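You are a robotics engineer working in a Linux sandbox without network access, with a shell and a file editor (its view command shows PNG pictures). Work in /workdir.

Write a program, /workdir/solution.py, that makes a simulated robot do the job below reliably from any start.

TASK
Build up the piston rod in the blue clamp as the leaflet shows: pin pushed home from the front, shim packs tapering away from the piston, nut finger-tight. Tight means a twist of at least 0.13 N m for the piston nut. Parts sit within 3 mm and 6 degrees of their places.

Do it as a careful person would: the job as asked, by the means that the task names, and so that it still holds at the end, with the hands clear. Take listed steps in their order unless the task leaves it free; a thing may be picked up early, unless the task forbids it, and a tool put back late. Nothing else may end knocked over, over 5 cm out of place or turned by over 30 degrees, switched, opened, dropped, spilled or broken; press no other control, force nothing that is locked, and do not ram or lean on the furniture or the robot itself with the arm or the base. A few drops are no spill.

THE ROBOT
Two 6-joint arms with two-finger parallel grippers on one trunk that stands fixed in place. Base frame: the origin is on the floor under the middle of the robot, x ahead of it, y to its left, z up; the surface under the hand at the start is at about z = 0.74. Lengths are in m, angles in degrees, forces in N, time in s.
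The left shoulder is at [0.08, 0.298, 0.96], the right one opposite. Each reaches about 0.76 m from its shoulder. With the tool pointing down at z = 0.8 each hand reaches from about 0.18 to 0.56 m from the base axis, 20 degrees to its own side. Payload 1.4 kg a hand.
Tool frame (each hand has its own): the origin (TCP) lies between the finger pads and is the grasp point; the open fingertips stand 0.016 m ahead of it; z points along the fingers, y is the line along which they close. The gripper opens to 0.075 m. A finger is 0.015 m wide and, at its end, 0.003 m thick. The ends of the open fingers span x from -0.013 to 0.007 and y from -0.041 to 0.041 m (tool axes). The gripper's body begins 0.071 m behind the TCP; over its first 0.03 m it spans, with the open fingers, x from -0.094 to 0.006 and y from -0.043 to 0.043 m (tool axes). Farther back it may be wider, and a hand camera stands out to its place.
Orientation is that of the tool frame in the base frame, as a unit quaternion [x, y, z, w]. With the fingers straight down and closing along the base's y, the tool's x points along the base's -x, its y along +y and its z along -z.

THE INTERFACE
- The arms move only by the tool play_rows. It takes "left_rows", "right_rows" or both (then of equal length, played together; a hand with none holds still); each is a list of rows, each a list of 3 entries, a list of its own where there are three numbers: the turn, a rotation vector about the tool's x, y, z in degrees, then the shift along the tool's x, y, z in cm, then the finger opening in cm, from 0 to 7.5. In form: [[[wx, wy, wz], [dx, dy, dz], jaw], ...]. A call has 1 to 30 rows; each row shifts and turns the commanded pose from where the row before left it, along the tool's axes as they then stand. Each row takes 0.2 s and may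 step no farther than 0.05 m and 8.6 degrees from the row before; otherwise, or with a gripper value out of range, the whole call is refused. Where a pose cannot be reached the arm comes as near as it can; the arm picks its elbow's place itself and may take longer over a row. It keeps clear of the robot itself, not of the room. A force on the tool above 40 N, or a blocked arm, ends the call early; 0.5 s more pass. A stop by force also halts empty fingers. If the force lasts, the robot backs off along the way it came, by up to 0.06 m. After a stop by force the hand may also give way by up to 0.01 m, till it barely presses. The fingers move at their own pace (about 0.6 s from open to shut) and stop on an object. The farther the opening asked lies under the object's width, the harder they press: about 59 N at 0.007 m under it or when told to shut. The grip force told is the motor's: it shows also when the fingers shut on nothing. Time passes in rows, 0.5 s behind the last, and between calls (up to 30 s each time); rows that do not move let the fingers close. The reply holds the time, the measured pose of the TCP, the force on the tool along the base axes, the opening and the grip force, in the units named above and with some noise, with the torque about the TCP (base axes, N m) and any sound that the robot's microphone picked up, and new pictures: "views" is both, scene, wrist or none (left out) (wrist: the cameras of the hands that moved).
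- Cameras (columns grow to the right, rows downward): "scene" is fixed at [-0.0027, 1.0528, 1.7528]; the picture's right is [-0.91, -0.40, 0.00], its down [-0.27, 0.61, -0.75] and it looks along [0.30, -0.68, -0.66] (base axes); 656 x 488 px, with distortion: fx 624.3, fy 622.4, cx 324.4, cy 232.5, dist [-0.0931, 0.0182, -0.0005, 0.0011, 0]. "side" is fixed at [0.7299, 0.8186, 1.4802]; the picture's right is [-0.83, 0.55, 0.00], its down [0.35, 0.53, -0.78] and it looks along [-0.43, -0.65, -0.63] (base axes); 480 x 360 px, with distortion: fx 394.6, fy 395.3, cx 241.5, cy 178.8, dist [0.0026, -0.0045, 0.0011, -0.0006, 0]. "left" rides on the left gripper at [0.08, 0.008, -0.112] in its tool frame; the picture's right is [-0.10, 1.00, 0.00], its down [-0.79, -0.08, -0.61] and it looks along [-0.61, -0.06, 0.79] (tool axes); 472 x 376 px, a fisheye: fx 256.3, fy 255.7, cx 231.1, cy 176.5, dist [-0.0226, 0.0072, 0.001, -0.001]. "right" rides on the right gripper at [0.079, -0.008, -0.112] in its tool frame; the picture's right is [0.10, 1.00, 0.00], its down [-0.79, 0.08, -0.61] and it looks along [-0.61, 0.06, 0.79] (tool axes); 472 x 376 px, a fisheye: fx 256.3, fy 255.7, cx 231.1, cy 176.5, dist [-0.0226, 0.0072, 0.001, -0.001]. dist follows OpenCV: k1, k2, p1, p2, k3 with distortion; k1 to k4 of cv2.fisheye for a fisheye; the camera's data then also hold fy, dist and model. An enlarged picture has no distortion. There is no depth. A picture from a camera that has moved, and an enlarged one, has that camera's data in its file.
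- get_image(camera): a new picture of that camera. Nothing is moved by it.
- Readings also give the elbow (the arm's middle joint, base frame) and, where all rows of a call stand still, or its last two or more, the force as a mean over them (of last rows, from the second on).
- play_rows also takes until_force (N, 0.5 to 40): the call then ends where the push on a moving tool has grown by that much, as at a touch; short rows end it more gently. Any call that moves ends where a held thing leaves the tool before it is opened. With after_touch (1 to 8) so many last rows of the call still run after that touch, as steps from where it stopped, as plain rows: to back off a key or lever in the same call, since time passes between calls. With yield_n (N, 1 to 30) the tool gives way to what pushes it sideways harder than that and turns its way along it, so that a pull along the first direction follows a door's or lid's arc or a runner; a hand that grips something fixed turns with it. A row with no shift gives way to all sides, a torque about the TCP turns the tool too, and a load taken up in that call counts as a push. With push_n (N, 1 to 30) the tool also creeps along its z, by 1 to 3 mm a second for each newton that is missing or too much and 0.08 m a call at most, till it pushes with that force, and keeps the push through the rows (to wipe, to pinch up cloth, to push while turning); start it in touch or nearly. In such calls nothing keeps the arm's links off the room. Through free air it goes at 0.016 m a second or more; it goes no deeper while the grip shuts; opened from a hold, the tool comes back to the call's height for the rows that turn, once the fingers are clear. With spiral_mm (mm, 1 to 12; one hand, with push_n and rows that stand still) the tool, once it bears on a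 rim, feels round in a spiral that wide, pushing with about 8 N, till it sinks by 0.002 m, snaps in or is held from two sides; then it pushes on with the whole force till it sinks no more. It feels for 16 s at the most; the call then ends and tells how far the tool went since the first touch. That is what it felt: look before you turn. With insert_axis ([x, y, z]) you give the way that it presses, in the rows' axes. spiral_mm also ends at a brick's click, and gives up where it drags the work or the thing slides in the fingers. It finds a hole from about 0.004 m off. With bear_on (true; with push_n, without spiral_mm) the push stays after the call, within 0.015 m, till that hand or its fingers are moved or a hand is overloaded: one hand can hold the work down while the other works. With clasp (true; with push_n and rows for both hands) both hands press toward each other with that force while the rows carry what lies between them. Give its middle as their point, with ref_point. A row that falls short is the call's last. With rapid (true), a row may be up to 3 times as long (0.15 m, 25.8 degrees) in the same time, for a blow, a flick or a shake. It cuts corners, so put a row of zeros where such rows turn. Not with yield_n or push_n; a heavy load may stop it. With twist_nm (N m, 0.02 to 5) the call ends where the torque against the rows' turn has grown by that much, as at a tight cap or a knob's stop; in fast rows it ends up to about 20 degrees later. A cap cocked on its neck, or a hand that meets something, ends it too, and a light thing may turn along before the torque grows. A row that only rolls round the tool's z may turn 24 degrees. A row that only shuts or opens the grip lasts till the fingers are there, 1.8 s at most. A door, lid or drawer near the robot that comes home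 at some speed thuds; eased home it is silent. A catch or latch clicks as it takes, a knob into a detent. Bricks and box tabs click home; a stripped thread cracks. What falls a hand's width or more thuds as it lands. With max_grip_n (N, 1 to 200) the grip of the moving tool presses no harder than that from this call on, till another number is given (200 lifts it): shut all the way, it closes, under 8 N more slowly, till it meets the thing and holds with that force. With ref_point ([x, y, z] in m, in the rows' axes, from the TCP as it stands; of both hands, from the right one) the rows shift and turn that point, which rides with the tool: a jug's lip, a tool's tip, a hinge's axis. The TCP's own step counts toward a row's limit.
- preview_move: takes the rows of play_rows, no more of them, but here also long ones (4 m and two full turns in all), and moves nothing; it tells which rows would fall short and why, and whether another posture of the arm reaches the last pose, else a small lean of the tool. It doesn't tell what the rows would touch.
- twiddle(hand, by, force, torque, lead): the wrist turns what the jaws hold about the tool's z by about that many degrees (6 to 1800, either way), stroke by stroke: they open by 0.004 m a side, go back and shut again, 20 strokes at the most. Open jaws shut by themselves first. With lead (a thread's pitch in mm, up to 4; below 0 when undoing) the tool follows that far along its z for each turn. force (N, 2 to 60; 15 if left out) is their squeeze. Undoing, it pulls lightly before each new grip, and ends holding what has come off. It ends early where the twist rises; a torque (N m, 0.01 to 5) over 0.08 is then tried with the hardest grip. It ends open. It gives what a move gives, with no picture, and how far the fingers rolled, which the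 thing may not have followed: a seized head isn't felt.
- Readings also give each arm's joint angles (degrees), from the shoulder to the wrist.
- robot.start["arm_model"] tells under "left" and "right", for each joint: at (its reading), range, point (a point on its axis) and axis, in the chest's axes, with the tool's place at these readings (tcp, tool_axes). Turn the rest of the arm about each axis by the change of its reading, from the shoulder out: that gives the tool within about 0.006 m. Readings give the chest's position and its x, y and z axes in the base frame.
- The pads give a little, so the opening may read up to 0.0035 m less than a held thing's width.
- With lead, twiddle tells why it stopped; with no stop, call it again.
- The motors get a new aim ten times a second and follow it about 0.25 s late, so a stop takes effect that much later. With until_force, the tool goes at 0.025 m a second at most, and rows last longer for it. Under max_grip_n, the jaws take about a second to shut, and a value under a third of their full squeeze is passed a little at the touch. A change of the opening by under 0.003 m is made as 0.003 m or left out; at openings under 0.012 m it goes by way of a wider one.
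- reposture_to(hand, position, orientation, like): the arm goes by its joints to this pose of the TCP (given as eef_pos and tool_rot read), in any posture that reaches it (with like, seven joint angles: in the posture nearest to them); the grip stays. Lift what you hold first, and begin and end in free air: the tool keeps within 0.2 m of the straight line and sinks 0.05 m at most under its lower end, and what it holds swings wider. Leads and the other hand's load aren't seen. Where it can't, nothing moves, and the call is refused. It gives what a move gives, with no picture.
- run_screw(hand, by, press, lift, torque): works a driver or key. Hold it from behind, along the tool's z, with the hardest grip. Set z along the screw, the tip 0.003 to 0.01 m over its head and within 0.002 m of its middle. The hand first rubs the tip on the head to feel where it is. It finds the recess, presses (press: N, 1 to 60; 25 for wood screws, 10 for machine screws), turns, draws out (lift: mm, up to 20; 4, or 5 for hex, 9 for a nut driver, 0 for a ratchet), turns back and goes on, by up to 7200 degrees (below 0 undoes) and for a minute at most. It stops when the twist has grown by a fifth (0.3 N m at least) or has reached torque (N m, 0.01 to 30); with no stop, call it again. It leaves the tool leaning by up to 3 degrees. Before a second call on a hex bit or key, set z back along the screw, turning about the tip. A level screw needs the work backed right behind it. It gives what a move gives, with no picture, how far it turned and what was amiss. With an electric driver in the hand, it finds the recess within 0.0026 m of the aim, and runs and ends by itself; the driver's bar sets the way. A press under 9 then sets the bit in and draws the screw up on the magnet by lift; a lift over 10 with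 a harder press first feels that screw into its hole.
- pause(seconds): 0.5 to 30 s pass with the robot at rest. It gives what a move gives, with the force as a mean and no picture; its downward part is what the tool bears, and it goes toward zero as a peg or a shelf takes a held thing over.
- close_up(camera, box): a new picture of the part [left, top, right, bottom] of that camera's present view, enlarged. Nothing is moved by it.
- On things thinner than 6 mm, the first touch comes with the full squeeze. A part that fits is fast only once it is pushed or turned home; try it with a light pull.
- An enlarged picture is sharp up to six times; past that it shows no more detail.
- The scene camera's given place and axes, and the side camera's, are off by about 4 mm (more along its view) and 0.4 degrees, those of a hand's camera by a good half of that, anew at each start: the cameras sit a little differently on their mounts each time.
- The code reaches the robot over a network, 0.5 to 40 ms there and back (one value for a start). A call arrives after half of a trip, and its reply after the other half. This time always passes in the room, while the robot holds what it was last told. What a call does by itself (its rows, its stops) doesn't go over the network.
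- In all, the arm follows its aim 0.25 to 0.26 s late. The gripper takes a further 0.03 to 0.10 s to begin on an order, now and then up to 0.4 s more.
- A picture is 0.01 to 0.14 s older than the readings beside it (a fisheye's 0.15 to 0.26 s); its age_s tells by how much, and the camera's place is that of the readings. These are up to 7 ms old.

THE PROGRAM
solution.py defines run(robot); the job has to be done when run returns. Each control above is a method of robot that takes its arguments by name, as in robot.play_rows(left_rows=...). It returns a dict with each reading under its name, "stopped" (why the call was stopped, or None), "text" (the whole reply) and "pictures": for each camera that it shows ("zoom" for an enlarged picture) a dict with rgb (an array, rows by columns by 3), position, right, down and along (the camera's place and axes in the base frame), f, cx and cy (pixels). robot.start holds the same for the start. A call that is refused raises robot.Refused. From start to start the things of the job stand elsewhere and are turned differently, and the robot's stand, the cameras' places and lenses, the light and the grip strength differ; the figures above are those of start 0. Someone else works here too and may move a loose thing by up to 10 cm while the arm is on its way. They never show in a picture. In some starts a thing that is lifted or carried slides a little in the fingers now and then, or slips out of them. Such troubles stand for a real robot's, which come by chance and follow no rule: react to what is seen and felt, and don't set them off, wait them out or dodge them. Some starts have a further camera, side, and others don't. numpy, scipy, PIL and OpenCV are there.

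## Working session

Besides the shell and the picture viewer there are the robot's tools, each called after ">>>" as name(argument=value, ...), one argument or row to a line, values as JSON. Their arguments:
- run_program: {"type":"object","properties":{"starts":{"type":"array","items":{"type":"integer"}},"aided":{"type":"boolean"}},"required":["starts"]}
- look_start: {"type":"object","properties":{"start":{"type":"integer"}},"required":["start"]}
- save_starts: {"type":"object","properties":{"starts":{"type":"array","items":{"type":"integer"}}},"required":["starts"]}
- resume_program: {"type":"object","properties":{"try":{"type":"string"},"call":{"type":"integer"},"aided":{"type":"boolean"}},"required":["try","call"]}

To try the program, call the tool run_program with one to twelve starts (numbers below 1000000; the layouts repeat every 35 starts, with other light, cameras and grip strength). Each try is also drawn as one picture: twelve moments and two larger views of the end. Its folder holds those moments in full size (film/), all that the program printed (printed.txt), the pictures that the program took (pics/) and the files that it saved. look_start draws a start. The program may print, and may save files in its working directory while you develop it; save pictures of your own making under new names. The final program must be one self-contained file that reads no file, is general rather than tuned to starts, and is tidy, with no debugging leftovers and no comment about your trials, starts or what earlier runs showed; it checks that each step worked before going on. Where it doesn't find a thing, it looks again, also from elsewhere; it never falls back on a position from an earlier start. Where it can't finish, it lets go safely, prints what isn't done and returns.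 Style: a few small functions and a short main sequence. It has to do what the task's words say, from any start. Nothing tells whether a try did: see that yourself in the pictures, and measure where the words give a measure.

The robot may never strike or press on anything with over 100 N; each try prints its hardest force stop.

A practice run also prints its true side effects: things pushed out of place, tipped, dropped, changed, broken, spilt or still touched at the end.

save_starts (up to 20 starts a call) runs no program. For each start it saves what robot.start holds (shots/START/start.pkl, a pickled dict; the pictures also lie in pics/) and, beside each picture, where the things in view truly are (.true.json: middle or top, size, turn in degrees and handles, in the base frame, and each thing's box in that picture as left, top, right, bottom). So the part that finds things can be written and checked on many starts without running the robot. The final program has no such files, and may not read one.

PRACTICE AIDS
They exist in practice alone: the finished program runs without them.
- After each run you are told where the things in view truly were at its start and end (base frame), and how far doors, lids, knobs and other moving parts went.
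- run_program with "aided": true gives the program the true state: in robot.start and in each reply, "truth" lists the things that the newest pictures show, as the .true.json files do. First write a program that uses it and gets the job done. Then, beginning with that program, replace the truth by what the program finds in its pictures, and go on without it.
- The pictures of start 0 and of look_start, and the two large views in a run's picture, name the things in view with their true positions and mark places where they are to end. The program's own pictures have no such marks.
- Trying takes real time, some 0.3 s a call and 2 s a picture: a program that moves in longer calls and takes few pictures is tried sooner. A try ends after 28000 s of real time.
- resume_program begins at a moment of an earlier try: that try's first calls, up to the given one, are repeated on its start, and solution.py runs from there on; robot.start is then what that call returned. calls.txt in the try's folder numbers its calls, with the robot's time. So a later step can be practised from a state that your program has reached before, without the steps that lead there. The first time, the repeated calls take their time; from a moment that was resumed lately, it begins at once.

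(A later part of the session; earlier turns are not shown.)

```bash
cd /workdir; cat dev/src/c_shapes.py dev/src/d_arm.py
```

```text
# ------------------------------------------------------------------ shapes

BLOCK, POCKET = np.array([0.022, 0.028, 0.060]), np.array([0.0105, 0.0125])
PIN_HEIGHT = 0.046


def clamp_shape(eye):
    """The clamp, from the middle of its foot; the pin goes in along x."""
    edges = [circle(level(bolt, 0.011), 0.00745, 16) for bolt in oblong(0.039, 0.059)]
    edges += [prism(oblong(0.05, 0.07), 0, 0.0095, eye), prism(oblong(*BLOCK[:2] - 2e-4), 0.01, BLOCK[2], eye),
              polygon(oblong(*POCKET), BLOCK[2], 6), circle([-BLOCK[0], 0, PIN_HEIGHT], 0.0049, 12, (EY, UP))]
    return unhidden(np.vstack(edges), eye, BLOCK * [-1, -1, 0], BLOCK)


def see_clamp(view, guess):
    """The clamp's pose in an enlarged picture, or None."""
    middle, area = blob(is_blue(view.rgb))
    if area < 500:
        return None
    guess = guess + (view.on_plane(middle, TABLE + 0.04) - guess(UP * 0.04))
    toward, pivot = unit(guess.p - view.pose.p), Pose(UP * 0.04)
    tries = [guess @ pivot @ Pose(guess.R.T @ toward * far, turn(guess.R.T @ toward * roll)) @ pivot.inv
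             for far in np.linspace(-0.036, 0.036, 7) for roll in (-5, -2.5, 0, 2.5, 5)]
    pose = search(view, clamp_shape, tries, 0.006)
    for reach in (9, 4):
        pose, share = fit(view, clamp_shape, pose, [5] * 3 + [0.02] * 3, reach)
    return pose if share > 0.55 else None


def fingers_shape(width):
    """The outline of both fingertips in the tool's frame."""
    tip = [[-0.0187, 0, -0.001], [-0.003, 0, 0.016], [0.007, 0, 0.016], [0.007, 0.0025, 0.016], [0.007, 0.006, -0.002]]
    ends = [(np.array(tip) + EY * width / 2) * [1, side, 1] for side in (1, -1)]
    outline = np.vstack([line(a, b, 8) for end in ends for a, b in zip(end, end[1:])])
    return lambda eye: outline


SEAT, SHOULDER, TIP, POCKET_DEPTH = 0.035, 0.159, 0.203, 0.026
EYE, KNOB, PIN_LENGTH = np.array([0.010, 0.012, 0.028]), 0.030, 0.048
PIN = [piece[:, [2, 0, 1]] for piece in (puck(22, -30, 0, 2.2), turned((9.5, 0), (9.5, 44.8), (5.3, 48)))]


def eye_shape(eye, length=0.055):
    """The rod up to a length, from the middle of its foot; the cross hole lies along x."""
    neck = silhouette([puck(20.2, 28, 33.8, 0.3), turned((14, 34), (14, 158)), turned((10, 159), (10, 203))], eye, 0.0025)
    hole = circle([np.sign(eye[0]) * EYE[0], 0, 0.012], 0.0053, 12, (EY, UP))
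    block = unhidden(prism(oblong(*EYE[:2]), 0, EYE[2], eye), eye, EYE * [-1, -1, 0], EYE)
    block = unhidden(block, eye, [-0.0085, -0.0085, 0], [0.0085, 0.0085, SEAT + 0.01])
    return np.vstack([block, hole, neck[(neck[:, 2] < length) & (neck[:, 2] > 0.029)]])


def stand_shape(eye):
    """The rod's lower end in the socket of its stand."""
    rod, socket = eye_shape(eye), np.array([0.0150, 0.0164, 0.0171])
    return np.vstack([unhidden(rod, eye, socket * [-1, -1, -1], socket), prism(oblong(*socket[:2]), -0.0017, socket[2], eye)])


def tip_shape(covered):
    """The rod's upper end, from its tip, as far as it stands out of what is built up."""
    pieces = [turned((14, -100), (14, -44.8), (12.4, -44)), turned((10, -44), (10, -14)),
              turned((9.7, -14), (9.7, -1), (7.8, 0))]

    def shape(eye):
        outline = silhouette(pieces, eye, 0.001)
        return outline[outline[:, 2] > max(covered + 0.004, 0.145) - TIP]
    return shape


def pin_shape(eye):
    """The pin, from the front of its knob; it points along x."""
    return np.vstack([silhouette(PIN, eye), circle(EX * -KNOB, 0.0088, 24, (EY, UP))])


# -------------------------------------------------------------------- arms

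OPEN, GRASP, GAZE = 0.075, np.array([0.002, 0, 0.0105]), np.array([-0.28, 0, 0.96])
STIFFNESS, DRAWN_IN = np.array([80, 80, 80, 15, 12, 10]), (-25, 110, 65, 0, 0)


def hand_at(point, heading, lean):
    """The hand's pose with the middle of its pads at a point."""
    R = attitude(heading, lean)
    return Pose(point - R @ GRASP, R)


def lattice(low, high, step=0.011):
    axes = [np.linspace(a, b, int(np.ceil((b - a) / step)) + 1) for a, b in zip(low, high)]
    return np.stack(np.meshgrid(*axes), -1).reshape(-1, 3)


def sheet(low, high, step):
    """A level lattice as rows and columns."""
    points = lattice(low, high, step)
    return points.reshape(-1, len(np.unique(points[:, 0])), 3)


FINGER = np.vstack([lattice([back, 0, z], [0.007, thick, z]) for z, back, thick in [
    (0.016, -0.004, 0.003), (0.006, -0.013, 0.006), (-0.005, -0.023, 0.009), (-0.018, -0.035, 0.012),
    (-0.032, -0.048, 0.016), (-0.045, -0.072, 0.02), (-0.057, -0.094, 0.023), (-0.069, -0.094, 0.023)]])
BODY = np.vstack([lattice([-0.094, -0.043, -0.09], [0.006, 0.043, -0.071]),
                  lattice([-0.074, -0.03, -0.15], [-0.014, 0.03, -0.1], 0.015),
                  lattice([-0.005, -0.02, -0.133], [0.098, 0.02, -0.112], 0.015)])


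class Solid:
    """An upright block with rounded corners that stands on the table."""

    def __init__(self, pose, top, radius=0.0, half=(0, 0)):
        self.pose, self.top, self.radius, self.half = pose, top, radius, np.array(half)

    def distance(self, points):
        out = abs(self.pose.inv(points)[:, :2]) - self.half
        aside = norm(np.maximum(out, 0), axis=1) + np.minimum(out.max(1), 0) - self.radius
        return np.maximum(aside, points[:, 2] - self.top)


TRUNK = [Solid(Pose(), 0.86, half=(0.166, 0.44))] + [Solid(Pose([0.06, y, 0]), 0.99, 0.09) for y in (-0.3, 0.3)]
TOP = Solid(Pose([0.7, 0, 0]), TABLE, half=(0.6, 1.0))
HEADROOM = Solid(Pose([0.7, 0, 0]), 0.976, half=(0.4, 1.0))
UNKNOWN = Solid(Pose([0.6, 0, 0]), 0.95, half=(0.4, 1.0))


def reachable(q, spare=0, elbow=BENT):
    return bool((q > LOW + spare).all() and (q < HIGH - spare).all() and q[2] > elbow + spare)


def between(a, b, step):
    """Postures on the way from a to b, a coarse choice first."""
    way = np.linspace(a, b, int(np.ceil(abs(b - a).max() / step)) + 1)[1:]
    return np.vstack([way[4::8], np.delete(way, np.s_[4::8], 0)])


class Arm:
    """One arm. Poses are true ones: the readings, corrected by the joint offsets found in calibration."""

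    def __init__(self, robot, name, side):
        self.robot, self.name, self.side, self.jaw = robot, name, side, OPEN
        self.root = self.nominal = np.array([0.06, 0.3 * side, 0.96])
        self.offsets, self.skew, self.part, self.held = np.zeros(6), Pose(), None, None
        self.note(robot.start)
        self.aim = self.read
        self.lens = robot.start["pictures"].get(name) or robot.get_image(camera=name)["pictures"][name]
        self.mount = self.read.inv @ camera_pose(self.lens)

    def note(self, reply):
        self.width, self.force, self.torque = (np.array(reply[self.name + key]) for key in ("_grip_width", "_contact_force", "_torque"))
        self.read = Pose(reply[self.name + "_eef_pos"], Rotation.from_quat(reply[self.name + "_tool_rot"]).as_matrix())
        if self.part and (self.width < 0.5 * self.part.width or "left the tool" in (reply.get("stopped") or "")):
            self.part.astray = True
            self.part, self.aim = None, self.read
            raise Trouble("it slipped out of the fingers")
        return reply

    @property
    def load(self):
        """The corners of the part that is held, in the tool's frame."""
        return self.held(np.vstack(self.part.pieces)[::3]) if self.part else np.zeros((0, 3))

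    @property
    def joints(self):
        return joints_for(self.nominal, self.read) + self.offsets

    @property
    def tool(self):
        return self.pose_at(self.joints)

    def pose_at(self, q):
        return chain(self.root, q)[0]

    def posture(self, tool):
        return joints_for(self.root, tool)

    def as_read(self, tool):
        return chain(self.nominal, self.posture(tool) - self.offsets)[0]

    def clearance(self, q, solids, jaw=None, load=None):
        """How near the arm and its load come to a solid or the robot's trunk, or the hand's body to the table."""
        tool, links = chain(self.root, q)
        finger = FINGER + EY * (jaw or max(self.jaw, self.width)) / 2
        hand = np.vstack([BODY, finger, finger * [1, -1, 1], self.load if load is None else load])
        limbs = np.vstack([np.linspace(links[1], links[2], 12), np.linspace(links[2], links[3], 4)])
        points, girth = np.vstack([tool(hand), limbs]), np.r_[np.zeros(len(hand)), [0.04] * 11, [0.072] * 5]
        lowest, as_read = (points[:, 2] - girth).min(), chain(self.nominal, q - self.offsets)[0](hand)
        gaps = [solid.distance(points) - girth for solid in solids if solid.top > lowest - 0.04]
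        return np.concatenate(gaps + [solid.distance(as_read) for solid in TRUNK] + [points[:len(BODY), 2] - TABLE - 0.003]).min()

    def play(self, poses, **options):
        """Commands these poses, one a row. Tells why it was stopped, if it was."""
        for first in range(0, len(poses), 30):
            batch = poses[first:first + 30]
            steps = [a.inv @ b for a, b in zip([self.aim] + batch, batch)]
            rows = [[turn_of(step.R).round(5).tolist(), (step.p * 100).round(5).tolist(), self.jaw * 100] for step in steps]
            reply = self.note(self.robot.play_rows(**{self.name + "_rows": rows}, **options))
            self.aim = self.read if reply["stopped"] or "out of reach" in reply["text"] else batch[-1]
            if reply["stopped"]:
                return reply["stopped"]

    def follow(self, path):
        """Goes through a list of postures, keeping the lead that makes up for the weight of a load."""
        sag = UP * np.clip(self.aim.p[2] - self.read.p[2], 0, 0.03 * bool(self.part))
        poses, last = [], joints_for(self.nominal, self.aim + -sag)
        for q in np.clip(np.array(path) - self.offsets, LOW, HIGH):
            if abs(q - last).max() > 0.01:
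                fine = [chain(self.nominal, a)[0] for a in np.linspace(last, q, 9)]
                steps = [a.inv @ b for a, b in zip(fine, fine[1:])]
                count = 8 * max(max(norm(step.p) / 0.046, norm(turn_of(step.R)) / 7.5) for step in steps)
                poses += [chain(self.nominal, a)[0] + sag for a in np.linspace(last, q, int(count) + 2)[1:]]
                last = q
        return self.play(poses)

    def shift(self, way, spin=np.zeros(3), pace=0.01, **options):
        """Moves the command along a straight line."""
        shares = np.linspace(0, 1, int(max(norm(way) / pace, norm(spin) / 5)) + 2)[1:]
        return self.play([Pose(self.aim.p + way * s, turn(spin * s) @ self.aim.R) for s in shares], **options)

    def move(self, goal, **options):
        """Goes straight to a pose, keeping the lead that the command has over the soft joints."""
        goal = self.as_read(goal)
        spin = turn_of(goal.R @ self.read.R.T)
        return self.shift(goal.p - self.read.p, spin * (norm(spin) > 0.6), **options)

    def settle(self, goal, within):
        """Repeats a move until friction leaves the hand near enough. Tells whether nothing kept it away."""
        lead = self.aim.p - self.read.p
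        for _ in range(8):
            stopped = self.move(goal)
            miss, strain = norm((self.tool.p - goal.p) * [1, 1, 0.5]), self.aim.p - self.read.p - lead
            if stopped or miss < within or norm(strain) > 0.025:
                break
        if not stopped and miss > within and norm(strain) > 0.016:
            self.shift(unit(strain) * 0.006 - strain)
        return miss < within + 0.003

    def glide(self, goal, step):
        """Goes straight to a pose in steps, each of which makes up for the sideways error of the last."""
        axis = unit(goal.p - self.tool.p)
        for _ in range(int(norm(goal.p - self.tool.p) / step) + 8):
            left = (goal.p - self.tool.p) @ axis
            if left < 0.001 or self.move(goal + axis * -max(left - step, 0)):
                return

    def bracing(self, axis):
        """The sideways lead that keeps the soft arm from skidding, for each unit by which it presses along an axis."""
        tool, q = self.tool, self.joints
        levers = np.array([self.pose_at(q + nudge).p - tool.p for nudge in np.eye(6) / 10])
        give = levers.T / STIFFNESS @ levers @ axis
        return 0.8 * (give / (give @ axis) - axis)

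    def stir(self, axis, radius):
        """Feels round in a circle."""
        angles, across = np.arange(1, 16) * 0.6, np.linalg.svd([axis])[2][1:]
        loop = radius * np.interp(angles, [0, 1.8, 8, 9.6], [0, 1, 1, 0]) * [np.cos(angles), np.sin(angles)]
        return self.play([self.aim + aside for aside in loop.T @ across] + [self.aim])

    def slide(self, goal, axis, lead, stirs=(), press=0.0):
        """Pushes along an axis toward a pose. Where the command runs ahead by lead, it feels round with each
        of the stirs in turn, and then eases off but for press. Gives what is left of the way."""
        start, asked, braced, stirs, bracing = self.tool.p, 0, 0, list(stirs), self.bracing(axis)
        while True:
            gap, done = goal.p - self.tool.p, (self.tool.p - start) @ axis
            left, aside, lag = gap @ axis, gap - gap @ axis * axis, asked - done
            if left < 0.0012 or (lag > lead and not (stirs and left > 0.003)):
                break
            more = 0 if lag > lead else min(left + 0.001, 0.003 if done < 0.008 or lag > 0.003 else 0.012)
            brace = max(lag + more * (lag > 0.003) - 0.002, 0)
            way = axis * more + bracing * (brace - braced) + aside * (1 - 0.0012 / max(norm(aside), 0.0012))
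            asked, braced = asked + more, brace
            if self.shift(way, pace=0.0065) or (not more and self.stir(axis, stirs.pop(0))):
                return (goal.p - self.tool.p) @ axis
        if lag > 0.004 + press:
            self.shift(axis * (0.002 + press - lag) + bracing * (press - braced))
        return left

    def back_off(self):
        self.shift(unit(level(self.tool.R[:, 2], 0)) * -0.04 + UP * 0.04, pace=0.015)

    def swing(self, centre, lean, heading, step=20, **options):
        """Sets the jaws, then turns to a heading about the upright through centre, by step degrees a row."""
        start = bearing(self.tool.R[:, 2])
        headings = np.linspace(start, heading, int(abs(heading - start) / (step + 0.5)) + 2)[1:]
        return self.play([self.aim] + [self.as_read(hand_at(centre, h, lean)) for h in headings], rapid=True, **options)

    def grip(self, jaw, force=200):
        self.jaw = jaw
        self.play([self.aim] * 3, max_grip_n=force)

    def release(self, jaw):
        self.part = None
        self.grip(jaw)

    def ascent(self, q, height, radius):
        """The postures on a straight way up to a height and to a radius from the shoulder, as far as the arm allows."""
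        tool = self.pose_at(q)
        out = level(tool.p - self.root, 0)
        for r in np.arange(radius or norm(out), 0.15, -0.02):
            way = unit(out) * (r - norm(out)) + UP * max(0, height - tool.p[2])
            if reachable(self.posture(tool + way)):
                shares = np.linspace(0, 1, int(np.ceil(norm(way) / 0.08)) + 1)
                return [np.clip(self.posture(tool + way * share), LOW, HIGH) for share in shares]
        return [q]

    def departures(self, q):
        """The ways from a posture up into free air; some end with the arm drawn in."""
        ways = {tuple(map(tuple, self.ascent(q, height, radius)))
                for radius in (None, 0.42, 0.3) for height in (0, 0.83, 0.88, 0.95, 1.03, 1.08, 1.14)}
        return ways | {way + ((q[0], *DRAWN_IN),) for way in ways}

    def route(self, goal, solids):
        """A short way to a posture that keeps clear of the solids: up, across and down."""
        ends = [(q, self.clearance(q, solids) - 0.004) for q in (self.joints, goal)]
        ups, downs = (self.departures(q) for q, _ in ends)
        ways = sorted((up + down[::-1] for up in ups for down in downs), key=lambda way: abs(np.diff(way, axis=0)).max(1).sum())

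        @functools.cache
        def is_clear(a, b, margin):
            return all(self.clearance(q, solids) > min([margin] + [least + 0.001 * abs(q - end).max() for end, least in ends])
                       for q in between(np.array(a), np.array(b), 2.0))

        for margin, way in itertools.product((0.03, 0.015, 0.006), ways):
            if all(is_clear(a, b, margin) for a, b in zip(way, way[1:])):
                return way[1:]
        raise Trouble("no clear way for the %s arm" % self.name)

    def travel(self, goal, solids):
        if self.follow(self.route(self.posture(goal), solids + [TOP])) or norm(self.aim.p - self.read.p) > 0.05:
            self.shift(self.read.p - self.aim.p)
            raise Trouble("the %s arm met something on its way" % self.name)

    def park(self, solids):
        home = Pose([0.22, 0.42 * self.side, 1.03], attitude(30 * self.side, 20))
        if norm(self.tool.p - home.p) > 0.04:
            self.travel(home, solids)

    def look(self, point, half, behind=False):
        """An enlarged picture of what lies within half (m) of a point, which may be behind the hand and its load."""
        self.note(self.robot.pause(seconds=0.5))
        camera, size = self.tool @ self.skew @ self.mount, np.array(self.lens["rgb"].shape[1::-1])
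        reach = np.clip(self.lens["f"] * half / norm(point - camera.p), 30, 180)
        middle = np.clip(View(self.lens, camera).project(point), reach, size - reach)
        box = [int(v) for v in np.r_[middle - reach, middle + reach]]
        view = View(self.robot.close_up(camera=self.name, box=box)["pictures"]["zoom"], camera)
        finger = FINGER[FINGER[:, 2] > -0.05] + EY * self.width / 2
        for corners in (finger, finger * [1, -1, 1], self.load) if behind else ():
            view.hide(self.tool(corners))
        return view


# ------------------------------------------------------------- calibration

def find_fingertips(arm):
    """Corrects the hand camera's place by where it sees the fingertips."""
    view = arm.look(arm.tool(UP * 0.016), 0.055)
    pose, share = locate(view, fingers_shape(arm.width), arm.tool, [0.05] * 3 + [0.004] * 3)
    #~ log('tips',fmt(arm.tool.inv@pose),round(share,2))
    if share > 0.7:
        arm.mount = arm.mount + -arm.tool.inv(pose.p)
    return share > 0.7


def viewpoints(arm, target, banks=(0,)):
    """The postures, high above the table, from which the target is in plain view, steepest first."""
    outward = bearing(target - arm.root)
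    for lean, aside, bank, height in itertools.product(range(-15, 46, 10), (0, 20, -20, 45, -45, 70, -70), banks, (1.13, 1.08)):
        R = attitude(outward + aside, lean, bank)
        tool = Pose(target + R @ GAZE * (height - target[2]) / (R @ GAZE)[2] - R @ arm.mount.p, R)
        q = arm.posture(tool)
        if reachable(q, 4) and tool.p[0] > 0.2 and tool.p[1] * arm.side > -0.1 and arm.clearance(q, [HEADROOM], OPEN) > 0.02:
            yield q


def varied(postures, count):
    """Some postures that are as unlike as can be."""
    chosen = postures[:1]
    while len(chosen) < min(count, len(postures)):
        chosen.append(max(postures, key=lambda q: min(norm((q - c) * [2, 2, 1.5, 1, 1, 0.6]) for c in chosen)))
    return chosen


def calibrate(arms, sightings, clamp):
    """Finds the arms' joint offsets and roots at which all sightings of the clamp agree. Gives the clamp's pose."""
    doubt = np.tile([0.7, 1, 1, 4, 4, 4, 7, 7, 2, 0.3, 0.3, 0.3], 2)

    def unpack(x):
        for arm, errors in zip(arms, x[:24].reshape(2, 12)):
            arm.offsets, arm.root, arm.skew = errors[:6], arm.nominal + errors[6:9] / 1000, Pose(R=turn(errors[9:]))
        return Pose(level(x[24:] / 1000, TABLE), turn(UP * x[26]))

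    def misfit(x):
        home, errors = unpack(x).inv, [x[:24] / doubt]
        for arm, q, seen in sightings:
            error = home @ arm.pose_at(q + arm.offsets) @ arm.skew @ arm.mount @ seen
            errors.append(np.r_[1000 * error(UP * 0.03) - UP * 30, 4 * turn_of(error.R)])
        return np.concatenate(errors)

    return unpack(least_squares(misfit, np.r_[np.zeros(24), clamp.p[:2] * 1000, 0], loss="soft_l1").x)


def rough_clamp(pictures):
    """Where the largest blue thing stands."""
    grid = sheet([0.25, -0.2, 0.785], [0.7, 0.25, 0.785], 0.003)
    votes = sum(cv2.blur(is_blue(View(picture).colours(grid)).astype(np.float32), (17, 19)) for picture in pictures.values())
    return Pose(level(grid[np.unravel_index(votes.argmax(), votes.shape)], TABLE))


def measure_arms(arms, clamp):
    """Lets each arm view the clamp from all round, and calibrates by that. Gives the clamp's pose."""
    sightings = []
    for arm in arms:
        fingers_seen, count = False, len(sightings)
        for q in varied([q for q in viewpoints(arm, clamp(UP * 0.03), (0, 15, -15)) if abs(q[5]) < 70], 8):
            arm.travel(arm.pose_at(q), [UNKNOWN])
            fingers_seen = fingers_seen or find_fingertips(arm)
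            view = arm.look(clamp(UP * 0.03), 0.115)
            seen = see_clamp(view, clamp)
            if seen:
                sightings.append((arm, arm.joints - arm.offsets, view.pose.inv @ seen))
                clamp = calibrate(arms, sightings, clamp)
        arm.park([UNKNOWN])
        #~ log('cal',arm.name,fingers_seen,len(sightings)-count,clamp.p,arm.offsets.round(1))
        if len(sightings) < count + 3:
            raise Trouble("the clamp was not found")
    #~ log('cal worst',np.max([abs(np.r_[e(UP*.03)*1000-UP*30,turn_of(e.R)]) for e in [clamp.inv@arm.pose_at(q+arm.offsets)@arm.skew@arm.mount@seen for arm,q,seen in sightings]],0).round(1))
    return clamp
```

```bash
cd /workdir; cat dev/src/e_parts.py dev/src/f_find.py
```

```text
# ------------------------------------------------------------------- parts

PEG, SOFT = TABLE + 0.022, 8


class Part:
    """A thing to be fitted. Sizes are given in mm; pose is where it was last seen, astray tells that it may have
    fallen, and placed that it was let go on its way in. It goes along way, by depth from its first touch, to its
    home, which is reckoned from the rod's tip or from the clamp. It can rest with its axis at the given tilts."""

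    ringed, on_rod, spins, all_spins, rolls, symmetries = True, True, (0,), (0,), (0,), None
    leans, way, axis, sunk = (45, 40, 50, 35, 52, 30, 56, 25, 20), -UP, UP, 0.006
    floors = (TABLE + 0.003, PEG - 0.004, TABLE + BLOCK[2])

    def __init__(self, name, diameter, height, bore, colour, rest=TABLE, squeeze=25, pieces=None, rims=None, under=None):
        self.name, self.colour, self.rest, self.squeeze = name, colour, rest, squeeze
        self.pose, self.astray, self.placed, self.on_stand, self.recess = None, False, False, rest > TABLE, 0
        self.radius, self.width, self.height = diameter / 2000, diameter / 1000, height / 1000
        self.pieces = pieces or [puck(diameter, 0, height)]
        self.rims = rims or [(diameter, height - 0.6), (diameter - 1.2, height), (bore, height)]
        self.sided, self.under = bool(under), under or [(d, height - z) for d, z in self.rims]
        self.face = np.array([d for d, z in self.rims if z > height - 0.3]) / 2000
        self.crown, self.core = UP * self.height, UP * min(self.height / 2, 0.0125)
        self.middle = self.bulk = self.crown / 2
        self.tilts = (0, 20, 45, 70, 90) + (110, 135, 160, 180) * self.sided

    def shape(self, eye):
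        return np.vstack([silhouette(self.pieces, eye), near_arcs(self.rims if eye[2] > 0 else self.under, eye)])

    def resting(self, eye):
        return self.shape(eye)

    def fitted(self, eye):
        outline = self.shape(eye)
        return outline[outline[:, 2] > self.recess - 0.0002]

    def squeezed(self, width):
        """Its shape between the fingers."""
        squash = np.tile([1, min(1, (width + 0.0006) / self.width) if self.squeeze <= SOFT else 1, 1], 2)
        return lambda eye: self.shape(eye / squash[:3]) * squash

    def off_colour(self, view, pose):
        return unlikeness(view.colours(pose(circle(self.crown, self.face.mean())[:, :3])).mean(0), self.colour)

    def corners(self, pose=None):
        return (pose or self.pose)(np.vstack(self.pieces))

    def laid(self, spot, R):
        """Its pose when it rests, turned by R, with its middle over a spot."""
        return Pose(level(spot - R @ self.middle, spot[2] - self.corners(Pose(R=R))[:, 2].min()), R)

    def righted(self, pose):
        """The same placement, told the right way up if both sides are alike."""
        return pose @ Pose(self.crown, turn(EX * 180)) if self.ringed and not self.sided and pose.R[2, 2] < 0 else pose

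    @property
    def span(self):
        return norm(self.corners(Pose(-self.bulk)), axis=1).max()

    @property
    def erect(self):
        return abs(elevation(self.pose.R @ self.axis)) > 60

    @property
    def ready(self):
        """Whether it lies so that it can go straight to its place."""
        return elevation(self.pose.R[:, 2]) > 82

    @property
    def thin(self):
        """Whether the fingertips have to touch what it lies on."""
        return not self.on_stand and self.height < 0.0075 and self.erect

    @property
    def hold(self):
        """The point that is taken between the pads."""
        core = self.pose(self.core)
        return level(core, max(core[2], self.corners()[:, 2].min() + (0.003 if self.on_stand else 0.0095)))

    def headings(self, outward):
        """The headings at which the fingers close across it."""
        return outward + np.arange(-130, 131, 10) if self.erect else bearing(self.pose.R @ self.axis) + np.array([0, 180])

    def awkwardness(self, axis, outward):
        """How much is left to do when it is set down with its axis so."""
        if not self.sided:
            return 90 - abs(elevation(axis))
        wobble = abs(elevation(axis)) * self.width / self.height
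        return min(90 - elevation(axis), 40 + wobble + angle_gap(bearing(-axis), outward) / 8)

    def stages(self, tool, held):
        """The stretches of its way, each from an edge on which it may catch, as far as the hand can go along."""
        c, s, hold = -tool.R[2, 2], -tool.R[2, 0], held.inv(GRASP)[2]
        room = min((0.0815 - 0.005 * s) / c, 0.096 * s + 0.0815 * c - 0.004) - 0.009 + hold
        end = min(self.depth - max(0.0115 - hold, 0.003), room)
        return [(0, 0.008), (TIP - SHOULDER, end)] if end > TIP - SHOULDER else [(0, end)]

    def solid(self):
        corners = self.corners()
        middle = (corners.min(0) + corners.max(0)) / 2
        return Solid(Pose(middle), corners[:, 2].max(), norm((corners - middle)[:, :2], axis=1).max())

    def stand(self):
        """What it is kept on."""
        return [Solid(self.pose, PEG + 0.005, 0.008)]


class Spring(Part):
    spins = all_spins = range(0, 360, 30)
    rolls = (0, 90)
    turns = np.linspace(-2.35, 2.35, 140)
    path = np.c_[9.76 * np.cos(2 * np.pi * turns), 9.76 * np.sin(2 * np.pi * turns),
                 np.interp(turns, [-2.35, -1.47, 1.47, 2.35], [1.3, 2.85, 27.15, 28.7])] / 1000

    def shape(self, eye):
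        return wire(self.path, 0.00174, eye)

    @property
    def hold(self):
        """Far out the hand leans most, and has to stay higher to keep its camera clear."""
        return super().hold + UP * 0.007 * (self.erect and norm(self.pose.p[:2]) > 0.7)


class Nut(Part):
    spins, all_spins = range(-20, 31, 10), range(0, 60, 10)
    home, depth, seat = Pose(UP * -0.005), 0.005, Pose(UP * -0.012)

    def __init__(self):
        super().__init__("nut", 19.6, 9, (), (160, 140, 72), pieces=[puck(19.6, 0, 9, 0.9, 6)], rims=[(17, 9), (10, 9)])
        self.width = 0.017

    def shape(self, eye):
        if eye[2] < self.middle[2]:
            return self.shape(eye * [1, 1, -1] + self.crown) * [1, 1, -1, 1, 1, -1] + np.r_[self.crown, 0, 0, 0]
        corners = circle(np.zeros(3), 0.001, 6)[:, :2]
        flanks = prism(9.8 * corners, 0.00085, 0.00815, eye, 9)
        flanks = flanks[(flanks[:, 2] < 0.008) | (flanks[:, :2] @ eye[:2] > 0)]
        return np.vstack([flanks, polygon(8.83 * corners, 0.009, 8), polygon(6.08 * corners, 0.009, 5)])

    def headings(self, outward):
        return bearing(self.pose.R[:, 0]) + np.arange(-150, 151, 60) if self.erect else super().headings(outward)

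    def stages(self, tool, held):
        return [(0, self.depth)]


class Rod(Part):
    ringed, on_rod, spins, symmetries, sunk = False, False, (-6, -3, 0, 3, 6), (0, 180), 0.02
    home, depth, ready, thin = Pose(UP * (BLOCK[2] - POCKET_DEPTH)), POCKET_DEPTH, True, False
    shape = staticmethod(eye_shape)

    def __init__(self):
        pieces = [turned(*[(20 if z < 40 else 14, z) for z in range(0, 205, 12)], sides=8)]
        super().__init__("rod", 14, 204, 0, (175, 185, 202), TABLE + 0.01, squeeze=200, pieces=pieces)
        self.middle, self.bulk, self.core = UP * 0.025, UP * 0.1, UP * 0.066
        self.tilts, self.rolls, self.floors = (90,), (0, 90), (TABLE + 0.005,)

    @property
    def leans(self):
        return (57, 55, 60) if self.erect else (-33, -30, -27)

    def resting(self, eye):
        return stand_shape(eye) if self.on_stand else eye_shape(eye, self.height)

    def fitted(self, eye):
        outline = eye_shape(eye)
        return outline[outline[:, 2] > POCKET_DEPTH + 0.001]

    def off_colour(self, view, pose):
        return 0

    def awkwardness(self, axis, outward):
        return 3 * abs(elevation(axis)) + abs(angle_gap(bearing(axis), outward) - 95) / 4

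    def stages(self, tool, held):
        return [(0, self.depth + 0.001)]

    def stand(self):
        return []


class Pin(Part):
    ringed, on_rod, spins, all_spins, symmetries = False, False, (-6, -3, 0, 3, 6), range(-180, 180, 8), (0,)
    leans, way, axis = (38, 42, 22, 19, 17), EX, EX
    home, depth, socket = Pose([-BLOCK[0], 0, PIN_HEIGHT]), PIN_LENGTH, Pose([0.009, 0.1, -0.022])
    shape = staticmethod(pin_shape)

    def __init__(self):
        super().__init__("pin", 22, 22, 0, (175, 55, 55), TABLE + 0.032, squeeze=200, pieces=PIN, rims=[(1, 22), (16, 22)])
        self.crown, self.middle, self.core = np.array([-0.015, 0, 0.009]), EX * 0.005, np.array([-0.023, 0, 0.003])
        self.bulk, self.tilts, self.floors = EX * -0.015, (5, 25, -20, -90), self.floors[:2]

    @property
    def ready(self):
        return abs(elevation(self.pose.R[:, 0])) < 15

    def fitted(self, eye):
        outline = pin_shape(eye)
        return outline[outline[:, 0] < 0]

    def awkwardness(self, axis, outward):
        return 2 * abs(elevation(axis)) + angle_gap(bearing(axis), outward) / 4

    def stages(self, tool, held):
        return [(0, min(self.depth + 0.001, 0.081 - (tool.R @ [-0.096, 0, -0.0815])[0]))]

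    def stand(self):
        return [Solid(self.pose @ Pose([0.009, 0.05, 0]), TABLE + 0.011, half=(0.05, 0.1)),
                Solid(self.pose @ self.socket, TABLE + 0.028, half=(0.015, 0.017)),
                Solid(self.pose @ Pose(EX * 0.005), TABLE + 0.026, half=(0.022, 0.012))]


def shims(name, diameter, colour):
    return Part(name, diameter, 2, (), colour, PEG, pieces=[puck(diameter, 0, 1.75, 0)], rims=[(diameter, 1.75), (9.9, 1.75)])


def rings():
    """What goes on the rod, in the leaflet's order."""
    black, blue, silver = (46, 49, 54), (50, 82, 175), (175, 185, 202)
    return [Part("bump washer", 38, 3, 15.9, black, PEG),
            Part("bump rubber", 36, 30, (), (205, 178, 118), squeeze=SOFT,
                 rims=[(36, 11.4), (31.3, 12), (23, 30), (15.8, 30)], under=[(34.8, 0), (15.8, 0)],
                 pieces=[puck(36, 0, 11.9), turned((31.3, 12), (24.1, 29.4), (22.9, 30))]),
            Part("end cover", 46, 12, 15.9, (178, 64, 64), under=[(41.8, 0), (15.9, 0)],
                 pieces=[turned((41.8, 0), (43, 0.6), (46, 11.4), (44.8, 12))]),
            Part("seal head", 40, 22, (), silver, rims=[(28.6, 22), (38.8, 22), (40, 11.45), (40.7, 8.1)],
                 under=[(15.9, 0), (38.8, 0), (40, 11.45), (40.7, 8.1)], pieces=[puck(40, 0, 22), puck(40.7, 8.1, 11.4, 0.1)]),
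            Part("rod seal", 26, 9, 16.5, (90, 125, 116), squeeze=SOFT),
            Part("seal keeper", 32, 3, 15.9, (182, 110, 67), PEG),
            Spring("spring", 23, 30, 16, (70, 95, 155), squeeze=15),
            Part("spring collar", 28, 9, 15.9, (222, 225, 230)),
            Part("stop plate", 30, 4, 11.3, (160, 146, 86), PEG),
            shims("small blue shims", 23, blue),
            shims("large blue shims", 35, blue),
            Part("piston", 40, 14, (), (90, 94, 102), rims=[(11.5, 14), (38.8, 14), (40.3, 3.1), (40.3, 11.1)]),
            shims("large silver shims", 35, silver),
            shims("medium silver shims", 28, silver),
            shims("small silver shims", 21, silver),
            Part("nut washer", 19, 4, 11, black, PEG)]


def stacked(parts):
    """Gives the rings their homes. The seal sits in a recess, and the stop plate on the rod's shoulder."""
    top = SEAT
    for part in parts:
        part.recess = 0.004 * (part.name == "rod seal")
        top = SHOULDER if part.name == "stop plate" else top - part.recess
        part.home, part.depth, top = Pose(UP * (top - TIP)), TIP - top, top + part.height
    return parts


# ----------------------------------------------------------------- finding

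TILE, CELL = 0.16, 0.0012
LEAFLET = np.array([[x, y, z] for x, z in ((0.008, 0), (0.2, 0), (0.13, 0.25)) for y in (-0.205, 0.205)])


def leaflet_solids(foot):
    """The leaflet, which leans back, in steps from its foot up."""
    return [Solid(foot @ Pose(EX * (0.11 + back / 2)), TABLE + top, half=(0.11 - back / 2, 0.213))
            for back, top in ((0, 0.05), (0.025, 0.11), (0.055, 0.31))]


def overhead(view, z):
    """A view laid flat on a level plane: the points, their colours and whether they are seen."""
    points = sheet(level(view.target - TILE, z), level(view.target + TILE, z), CELL)
    pixels = view.project(points)
    return points, sample(view.soft, pixels), cv2.erode(sample(view.clear, pixels), np.ones((15, 15))) > 0


def peaks(score, least):
    return (score == cv2.dilate(score, np.ones((21, 21)))) & (score > least)


def likely_spots(view, part):
    """The spots in a view that look like the top of a part that lies as it was laid out, with their likelihoods."""
    points, soft, seen = overhead(view, part.rest + part.crown[2])
    slant, (y, x) = slants(soft, 0.6), np.mgrid[-21:22, -21:22] * CELL + 1e-9
    r = np.hypot(x, y)
    rims = sum(np.exp(-((r - radius) / CELL) ** 2) for radius in part.face)
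    face = abs(r - part.face.mean()) < np.ptp(part.face) * 0.4
    if part.ringed:
        edges = sum(cv2.filter2D(slant[..., k], -1, rims * way / r ** 2 / rims.sum()) for k, way in enumerate((x * x - y * y, 2 * x * y)))
    else:
        around = abs(r - 0.023) < 0.002
        edges = 0.8 - cv2.filter2D(1.0 * (unlikeness(soft ** 2 - 4, part.colour) < 2), -1, around / around.sum())
    score = edges - 0.12 * unlikeness(cv2.filter2D(soft ** 2 - 4, -1, face / face.sum()), part.colour) - 9.0 * ~seen
    best = peaks(score, 0.25)
    return [(likelihood, level(spot, part.rest), view) for likelihood, spot in zip(score[best], points[best])]


def sightings_of(views, part, possible):
    """Tries a part's outline at the likeliest of the possible spots. Gives rows of score, part and pose."""
    tried, doubt = [], 0.002 + 0.5 * norm(part.crown[:2])
    for likelihood, spot, view in sorted((spot for view in views for spot in likely_spots(view, part)), key=lambda row: -row[0]):
        if len(tried) < 9 and sum(norm(spot - other) < 0.03 for other in tried) < 2 and possible(part, spot):
            tried.append(spot)
            pose, share = locate(view, part.resting, Pose(spot), [0.7, 0.7, 8, doubt, doubt, 0.003], part.all_spins)
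            stayed = bool(part.pose) and norm(pose.p - part.pose.p) < 0.012
            yield share + 0.5 * likelihood - 0.1 * part.off_colour(view, pose) + 0.1 * (stayed + (part.rest == PEG)), part, pose


def find_parts(views, parts, possible):
    """The poses of those parts that the views show lying as they were laid out."""
    places, best = [], {}
    for score, part, pose in sorted((row for part in parts for row in sightings_of(views, part, possible)), key=lambda row: -row[0]):
        place = next((k for k, p in enumerate(places) if norm((pose.p - p)[:2]) < 0.025), len(places))
        places += [pose.p] * (place == len(places))
        best.setdefault((parts.index(part), place), (score, Pose(level(pose.p, part.rest), pose.R)))
        #~ DEBUG.append((part.name,score,pose))
    gains = np.zeros((len(parts), len(places)))
    for cell, (score, _) in best.items():
        gains[cell] = max(score - 0.75, 0)
    return {parts[i]: best[i, k][1] for i, k in zip(*linear_sum_assignment(-gains)) if gains[i, k] > 0}


def find_leaflet(views, clamp):
    """The pose of the middle of the leaflet's foot, behind the clamp. Its paper is redder than the table."""
    grid = sheet(clamp.p + [0.03, -0.51, 0], clamp.p + [0.39, 0.51, 0], 0.003)
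    seen, colours = np.array([view.inside(view.project(grid)) for view in views]), np.array([view.colours(grid) for view in views])
    redness = (np.log((colours[..., 0] + 10) / (colours[..., 1] + 10)).clip(-0.2, 0.05) * seen).sum(0) / seen.sum(0).clip(1)
    patch, rated = sheet([-0.06, -0.255, 0], [0.06, 0.255, 0], 0.003), []
    for R in (turn(UP * angle) for angle in np.arange(-15, 16, 1.5)):
        gap = leaflet_solids(Pose(R=R))[0].distance(patch.reshape(-1, 3)).reshape(patch.shape[:2])
        inside, outside = (gap < 0) & (gap > -0.025), (gap > 0) & (gap < 0.025)
        score = cv2.filter2D(redness, -1, inside / inside.sum() - outside / outside.sum())
        rated.append((score.max(), Pose(grid[np.unravel_index(score.argmax(), score.shape)], R)))
    #~ log('leaflet',max(r[0] for r in rated),fmt(clamp.inv@max(rated,key=lambda row:row[0])[1]))
    return max(rated, key=lambda row: row[0])[1]


def odd_spots(view, earlier, part):
    """The spots where something of a part's colour stands out, above all if an earlier view does not show it.
    Gives rows of weight, spot and the place that it was seen from."""
    (points, now, seen), (_, then, _) = overhead(view, TABLE + 0.01), overhead(earlier, TABLE + 0.01)
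    then, play = then * np.median((now / then)[seen], 0), np.ones((7, 7))
    plain = cv2.medianBlur((now * 15).astype(np.uint8), 51) / 15
    odd, new = (np.clip(norm(now - usual, axis=2) - 0.3, 0, 1)
                for usual in (plain, np.clip(now, cv2.erode(then, play), cv2.dilate(then, play))))
    alike = np.exp(-(unlikeness(now ** 2 - 4, part.colour) / 3) ** 2)
    score = cv2.GaussianBlur(odd * (0.1 + new) * alike * seen, (0, 0), max(part.radius, 0.012) / CELL / 1.5)
    best = peaks(score, 0.02)
    return [(weight, spot, view.pose.p) for weight, spot in zip(score[best], points[best])]


def crossing(views, points):
    """Where the lines of sight to these points, one for each view, come together."""
    rays = [unit(point - view.pose.p) for view, point in zip(views, points)]
    across = [np.eye(3) - 0.98 * np.outer(ray, ray) for ray in rays]
    return np.linalg.solve(sum(across), sum(a @ point for a, point in zip(across, points)))


def recognise(views, part, spot, eye, reach):
    """How a part rests within reach of the line from eye through spot; flat and low is likelier. Gives a score and the pose."""
    def placed(R, floor):
        height = part.laid(UP * floor, R)(part.bulk)[2]
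        return Pose(spot + (eye - spot) * (height - spot[2]) / (eye[2] - spot[2]) - R @ part.bulk, R)

    found, step = [], min(15, 0.25 / min(part.span, 0.085))
    slides = [Pose(part.axis * slide) for slide in np.linspace(-0.07, 0.07, 5) if abs(slide) < 0.9 * part.span]
    for view, tilt, spin, half in itertools.product(views, part.tilts, part.rolls, (0, 180)):
        headings, sway = (np.arange(half, half + 180, step), 10) if tilt % 180 else ([half], 1)
        tries = [placed(turn(UP * heading) @ turn(EY * tilt) @ turn(part.axis * spin), floor) @ slide
                 for heading in headings for floor in part.floors for slide in slides]
        pose = fit(view, part.resting, search(view, part.resting, tries, reach), [sway, sway, 10] + [0.008] * 3, 9)[0]
        pose, share = locate(view, part.resting, pose, [sway / 2, sway / 2, 5] + [0.002] * 3, part.all_spins if part.ringed else (0,))
        fits = [(pose, share) if other is view or share < 0.4 else locate(other, part.resting, pose, [1] * 3 + [0.005] * 3) for other in views]
        middle = crossing(views, [pose(part.bulk) for pose, _ in fits])
        score = np.mean([share for _, share in fits]) - 0.07 * part.off_colour(view, pose)
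        score += 0.04 * (sway == 1) - 0.1 * (middle[2] > PEG + part.span)
        pose += middle - pose(part.bulk)
        found.append((score, part.righted(pose + UP * max(TABLE - part.corners(pose)[:, 2].min(), 0))))
        #~ DEBUG.append((tilt,spin,half,np.round([s for _,s in fits],2),found[-1]))
    return max(found, key=lambda row: row[0], default=(0, None))
```

```bash
cd /workdir; cat dev/src/g_bench.py
```

```text
# ------------------------------------------------------------------- bench

class Bench:
    """What is known of the table: the clamp, the loose parts and what is built up."""

    def __init__(self, robot):
        self.arms = [Arm(robot, "left", 1), Arm(robot, "right", -1)]
        self.rod, self.pin, self.nut = Rod(), Pin(), Nut()
        self.loose = [self.rod, self.pin, *stacked(rings()), self.nut]
        self.clamp, self.leaflet, self.stack = rough_clamp(robot.start["pictures"]), None, []
        self.stands, self.marks, self.first_views, self.blanks, self.snags = {}, {}, {}, [], []

    @property
    def plate(self):
        return Solid(self.clamp, TABLE + 0.0105, half=(0.05, 0.07))

    def surroundings(self, but=None):
        """The solids beside the work."""
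        bolts = [Solid(self.clamp @ Pose(level(bolt, 0)), TABLE + 0.016, 0.0075) for bolt in oblong(0.039, 0.059)]
        parts = [part.solid() for part in self.loose if part.pose and part is not but]
        leaflet = leaflet_solids(self.leaflet or self.clamp + EX * 0.1)
        return [self.plate] + leaflet + bolts + self.snags + sum(self.stands.values(), parts)

    def solids(self, but=None):
        return self.surroundings(but) + self.stack + [Solid(self.clamp, TABLE + BLOCK[2], half=BLOCK[:2])]

    def travel(self, arm, goal):
        for other in self.arms:
            if other is not arm:
                other.park(self.solids())
        arm.travel(goal, self.solids(arm.part))

    def park(self):
        for arm in self.arms:
            arm.park(self.solids())

    def tiles(self, shift):
        """Pictures from above of all the table."""
        for arm, rows in zip(self.arms, ((0.52, 0.3, 0.08), (-0.1, -0.32))):
            arm.jaw = OPEN
            for target in [np.array([x, y, TABLE]) + shift for k, y in enumerate(rows) for x in (0.31, 0.5, 0.68)[::(-1) ** k]]:
                for q in itertools.islice(viewpoints(arm, target), 4):
                    try:
                        arm.travel(arm.pose_at(q), [UNKNOWN] + self.stack[:1])
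                    except Trouble:
                        continue
                    #~ TAG[0]='tile'
                    view = arm.look(target, TILE, True)
                    view.hide(self.clamp(turned((46, 60), (40, 237), sides=8)) if self.stack else [])
                    view.target = target
                    self.first_views.setdefault(tuple(target), view)
                    yield view
                    break
            arm.park([UNKNOWN] + self.stack[:1])

    def close_looks(self, point, half):
        """Enlarged pictures of a point from near by, each from another direction."""
        sights, solids = [], self.solids()
        for distance, lean, aside, arm in itertools.product((0.24, 0.32, 0.42), (35, 20, 5, -10), (0, 25, -25, 50, -50, 75, -75), self.arms):
            R = attitude(bearing(point - arm.root) + aside, lean)
            gaze = R @ GAZE
            tool, ray = Pose(point - distance * gaze - R @ arm.mount.p, R), point - np.outer(np.arange(0.06, distance, 0.01), gaze)
            if (all(gaze @ other < 0.88 for other in sights) and all(solid.distance(ray).min() > 0.015 for solid in solids + TRUNK)
                    and merit(arm, [tool], solids, OPEN, 0.015) > 0):
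                sights.append(gaze)
                arm.jaw = OPEN
                self.travel(arm, tool)
                #~ TAG[0]='near';log('  look',arm.name,distance,lean,aside)
                yield arm.look(point, half, True)

    def seek(self, part, views):
        """The pose of a part that may have fallen anywhere, or None. Spots known to be blank are tried last."""
        spots = sorted((row for view in views for row in odd_spots(view, self.first_views[tuple(view.target)], part)),
                       key=lambda row: -row[0] * 0.5 ** sum(norm((row[1] - blank)[:2]) < 0.018 for blank in self.blanks))
        if part.pose and part is not self.rod:
            spots.insert(1, (0, part.pose(part.bulk), part.pose.p + UP))
        others = [other.pose(other.bulk) for other in self.loose if other.pose and other is not part]
        best, tried, part.on_stand = (0.55, None), [], False
        for weight, spot, eye in spots:
            if best[0] < 0.72 and len(tried) < 6 and all(norm((spot - other)[:2]) > 0.016 for other in tried + others):
                tried.append(spot)
                looks = list(itertools.islice(self.close_looks(spot, 0.04 + part.span), 2))
                for score, pose in (recognise(looks, part, spot, eye, reach) for reach in (0.016, 0.034) if best[0] < 0.72):
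                    #~ log(' seek w %.2f'%weight,spot,len(looks),'score %.2f'%score,pose and (pose(part.middle),'tilt %.0f'%(90-elevation(pose.R@part.axis))),now())
                    if score > best[0] and all(norm((pose(part.bulk) - other)[:2]) > 0.006 for other in others):
                        best = score, pose
        self.blanks += tried
        return best[1]

    def identify(self, views):
        """Notes where the undisturbed parts lie. Those missed at first are sought again where no other one is."""
        def possible(part, spot):
            taken = [pose.p for other, pose in found.items() if other is not part]
            taken += [peg for other, peg in pegs.items() if other not in self.loose]
            return (self.plate.distance(level(spot, TABLE)[None]) > 0.005 and all(norm((spot - p)[:2]) > 0.02 for p in taken)
                    and (part.rest != PEG or len(pegs) < 4 or norm(spot - np.median(list(pegs.values()), 0)) < 0.14))

        found, pegs = {}, {part: stand[0].pose.p for part, stand in self.stands.items() if stand and stand[0].top > PEG}
        for _ in range(2):
            sought = [part for part in self.loose if part is not self.rod and not part.astray and part not in found]
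            found |= find_parts(views, sought, possible)
            pegs |= {part: pose.p for part, pose in found.items() if part.rest == PEG}
            found = {part: pose for part, pose in found.items() if possible(part, pose.p)}
        #~ log('survey',now(),'missing',[p.name for p in sought if p not in found],{p.name:(P.p.round(3).tolist()) for p,P in found.items() if p.pose and norm(p.pose.p-P.p)>.008})
        for part in self.loose:
            if part in found or (part in sought and part is self.loose[0]):
                part.pose = found.get(part)
        self.note_stands()

    def survey(self):
        """Finds the loose parts, looking again from elsewhere while some are missing."""
        self.park()
        views, first = [], self.loose[0]
        for again, shift in enumerate(([0, 0, 0], [-0.07, 0.09, 0])):
            views += self.tiles(shift)
            self.leaflet = self.leaflet or find_leaflet(views, self.clamp)
            for view in views:
                view.hide(self.leaflet(LEAFLET))
            self.identify(views)
            if first.astray or (again and not first.pose and first is not self.rod):
                first.pose = self.seek(first, views)
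                first.astray |= bool(first.pose)
                first.on_stand = any(norm((first.pose or self.clamp).p - stand.pose.p) < 0.009 for stand in self.stands.get(first, ()))
                self.park()
            if first is self.rod and not (first.astray and first.pose) and self.pin.pose:
                first.pose, first.on_stand, first.astray = self.pin.pose @ self.pin.socket, True, False
            if all(part.pose for part in (self.loose if first is self.rod else [first])):
                break

    def note_stands(self):
        self.stands.update({part: part.stand() for part in self.loose if part.pose and part.on_stand})
        pegs = [stand[0].pose.p[:2] for stand in self.stands.values() if stand and stand[0].top > PEG]
        if len(pegs) > 2:
            middle, size, angle = cv2.minAreaRect(np.float32(pegs))
            self.stands["board"] = [Solid(Pose(level(middle, 0), turn(UP * angle)), TABLE + 0.01, half=np.array(size) / 2 + 0.037)]

    def free_spot(self, arms, part):
        """A roomy place on the table, handy for some arms, at which to set a part down."""
        x, y, _ = self.clamp.p
        spots = lattice([max(x - 0.15, 0.3), y - 0.42, TABLE], [x + 0.06, y + 0.44, TABLE], 0.02)
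        room = np.min([solid.distance(spots) for solid in self.solids(part)], 0)
        effort = np.max([abs(norm((spots - arm.root)[:, :2], axis=1) - 0.36) for arm in arms], 0)
        return spots[np.argmax(np.minimum(room, 0.08 + part.height / 2) - 0.3 * effort - 0.06 * norm(spots - part.pose.p, axis=1))]

    def neighbours(self, part):
        """The other parts that lie on the table close beside one."""
        return [other for other in self.loose if other is not part and other.pose and not other.on_stand
                and other.solid().distance(part.corners()).min() < 0.025]

    def mark(self, arm, part, count=1):
        """What a part's home is reckoned from, by this arm's last sightings of it."""
        seen = self.marks.get((arm, part.on_rod))
        if seen:
            return Pose(np.median(seen[-count:], 0), self.clamp.R)
        return self.clamp @ self.rod.home @ Pose(UP * TIP) if part.on_rod else self.clamp

    def landmark(self, arm, part):
        """The same, as the arm's camera sees it now. The farther off it seems, the better it has to be seen."""
        seen, guess = self.marks.setdefault((arm, part.on_rod), []), self.mark(arm, part, 7)
        doubt = 0.002 if part.on_rod and len(seen) > 2 else 0.004
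        point, half, shape = ((UP * -0.026, 0.032, tip_shape(TIP - max(part.depth, 0.012))) if part.on_rod
                              else ([-0.011, 0, 0.045], 0.06, clamp_shape))
        #~ TAG[0]=part.name.replace(' ','')+'_mark'
        view = arm.look(guess(point), half, True)
        pose, share = locate(view, shape, guess, [0.7, 0.7, 1, doubt, doubt, 0.002])
        #~ log(' mark',fmt(guess.inv@pose),round(share,2),'' if share>=0.45+0.12*norm(pose.p-guess.p)/doubt else 'REJECT')
        if share < 0.45 + 0.12 * norm(pose.p - guess.p) / doubt:
            return guess
        seen.append(pose.p)
        return pose

    def note_fitted(self, part):
        home, top = self.clamp @ self.rod.home, TABLE + self.rod.home.p[2] + TIP
        self.stack.append(Solid(home, top, 0.007) if part is self.rod else
                          Solid(home @ Pose(EX * -0.037), TABLE + 0.057, half=(0.015, 0.011)) if part is self.pin else
                          Solid(home, top - part.depth + part.height, part.radius))
        self.loose.remove(part)
        self.snags.clear()
```

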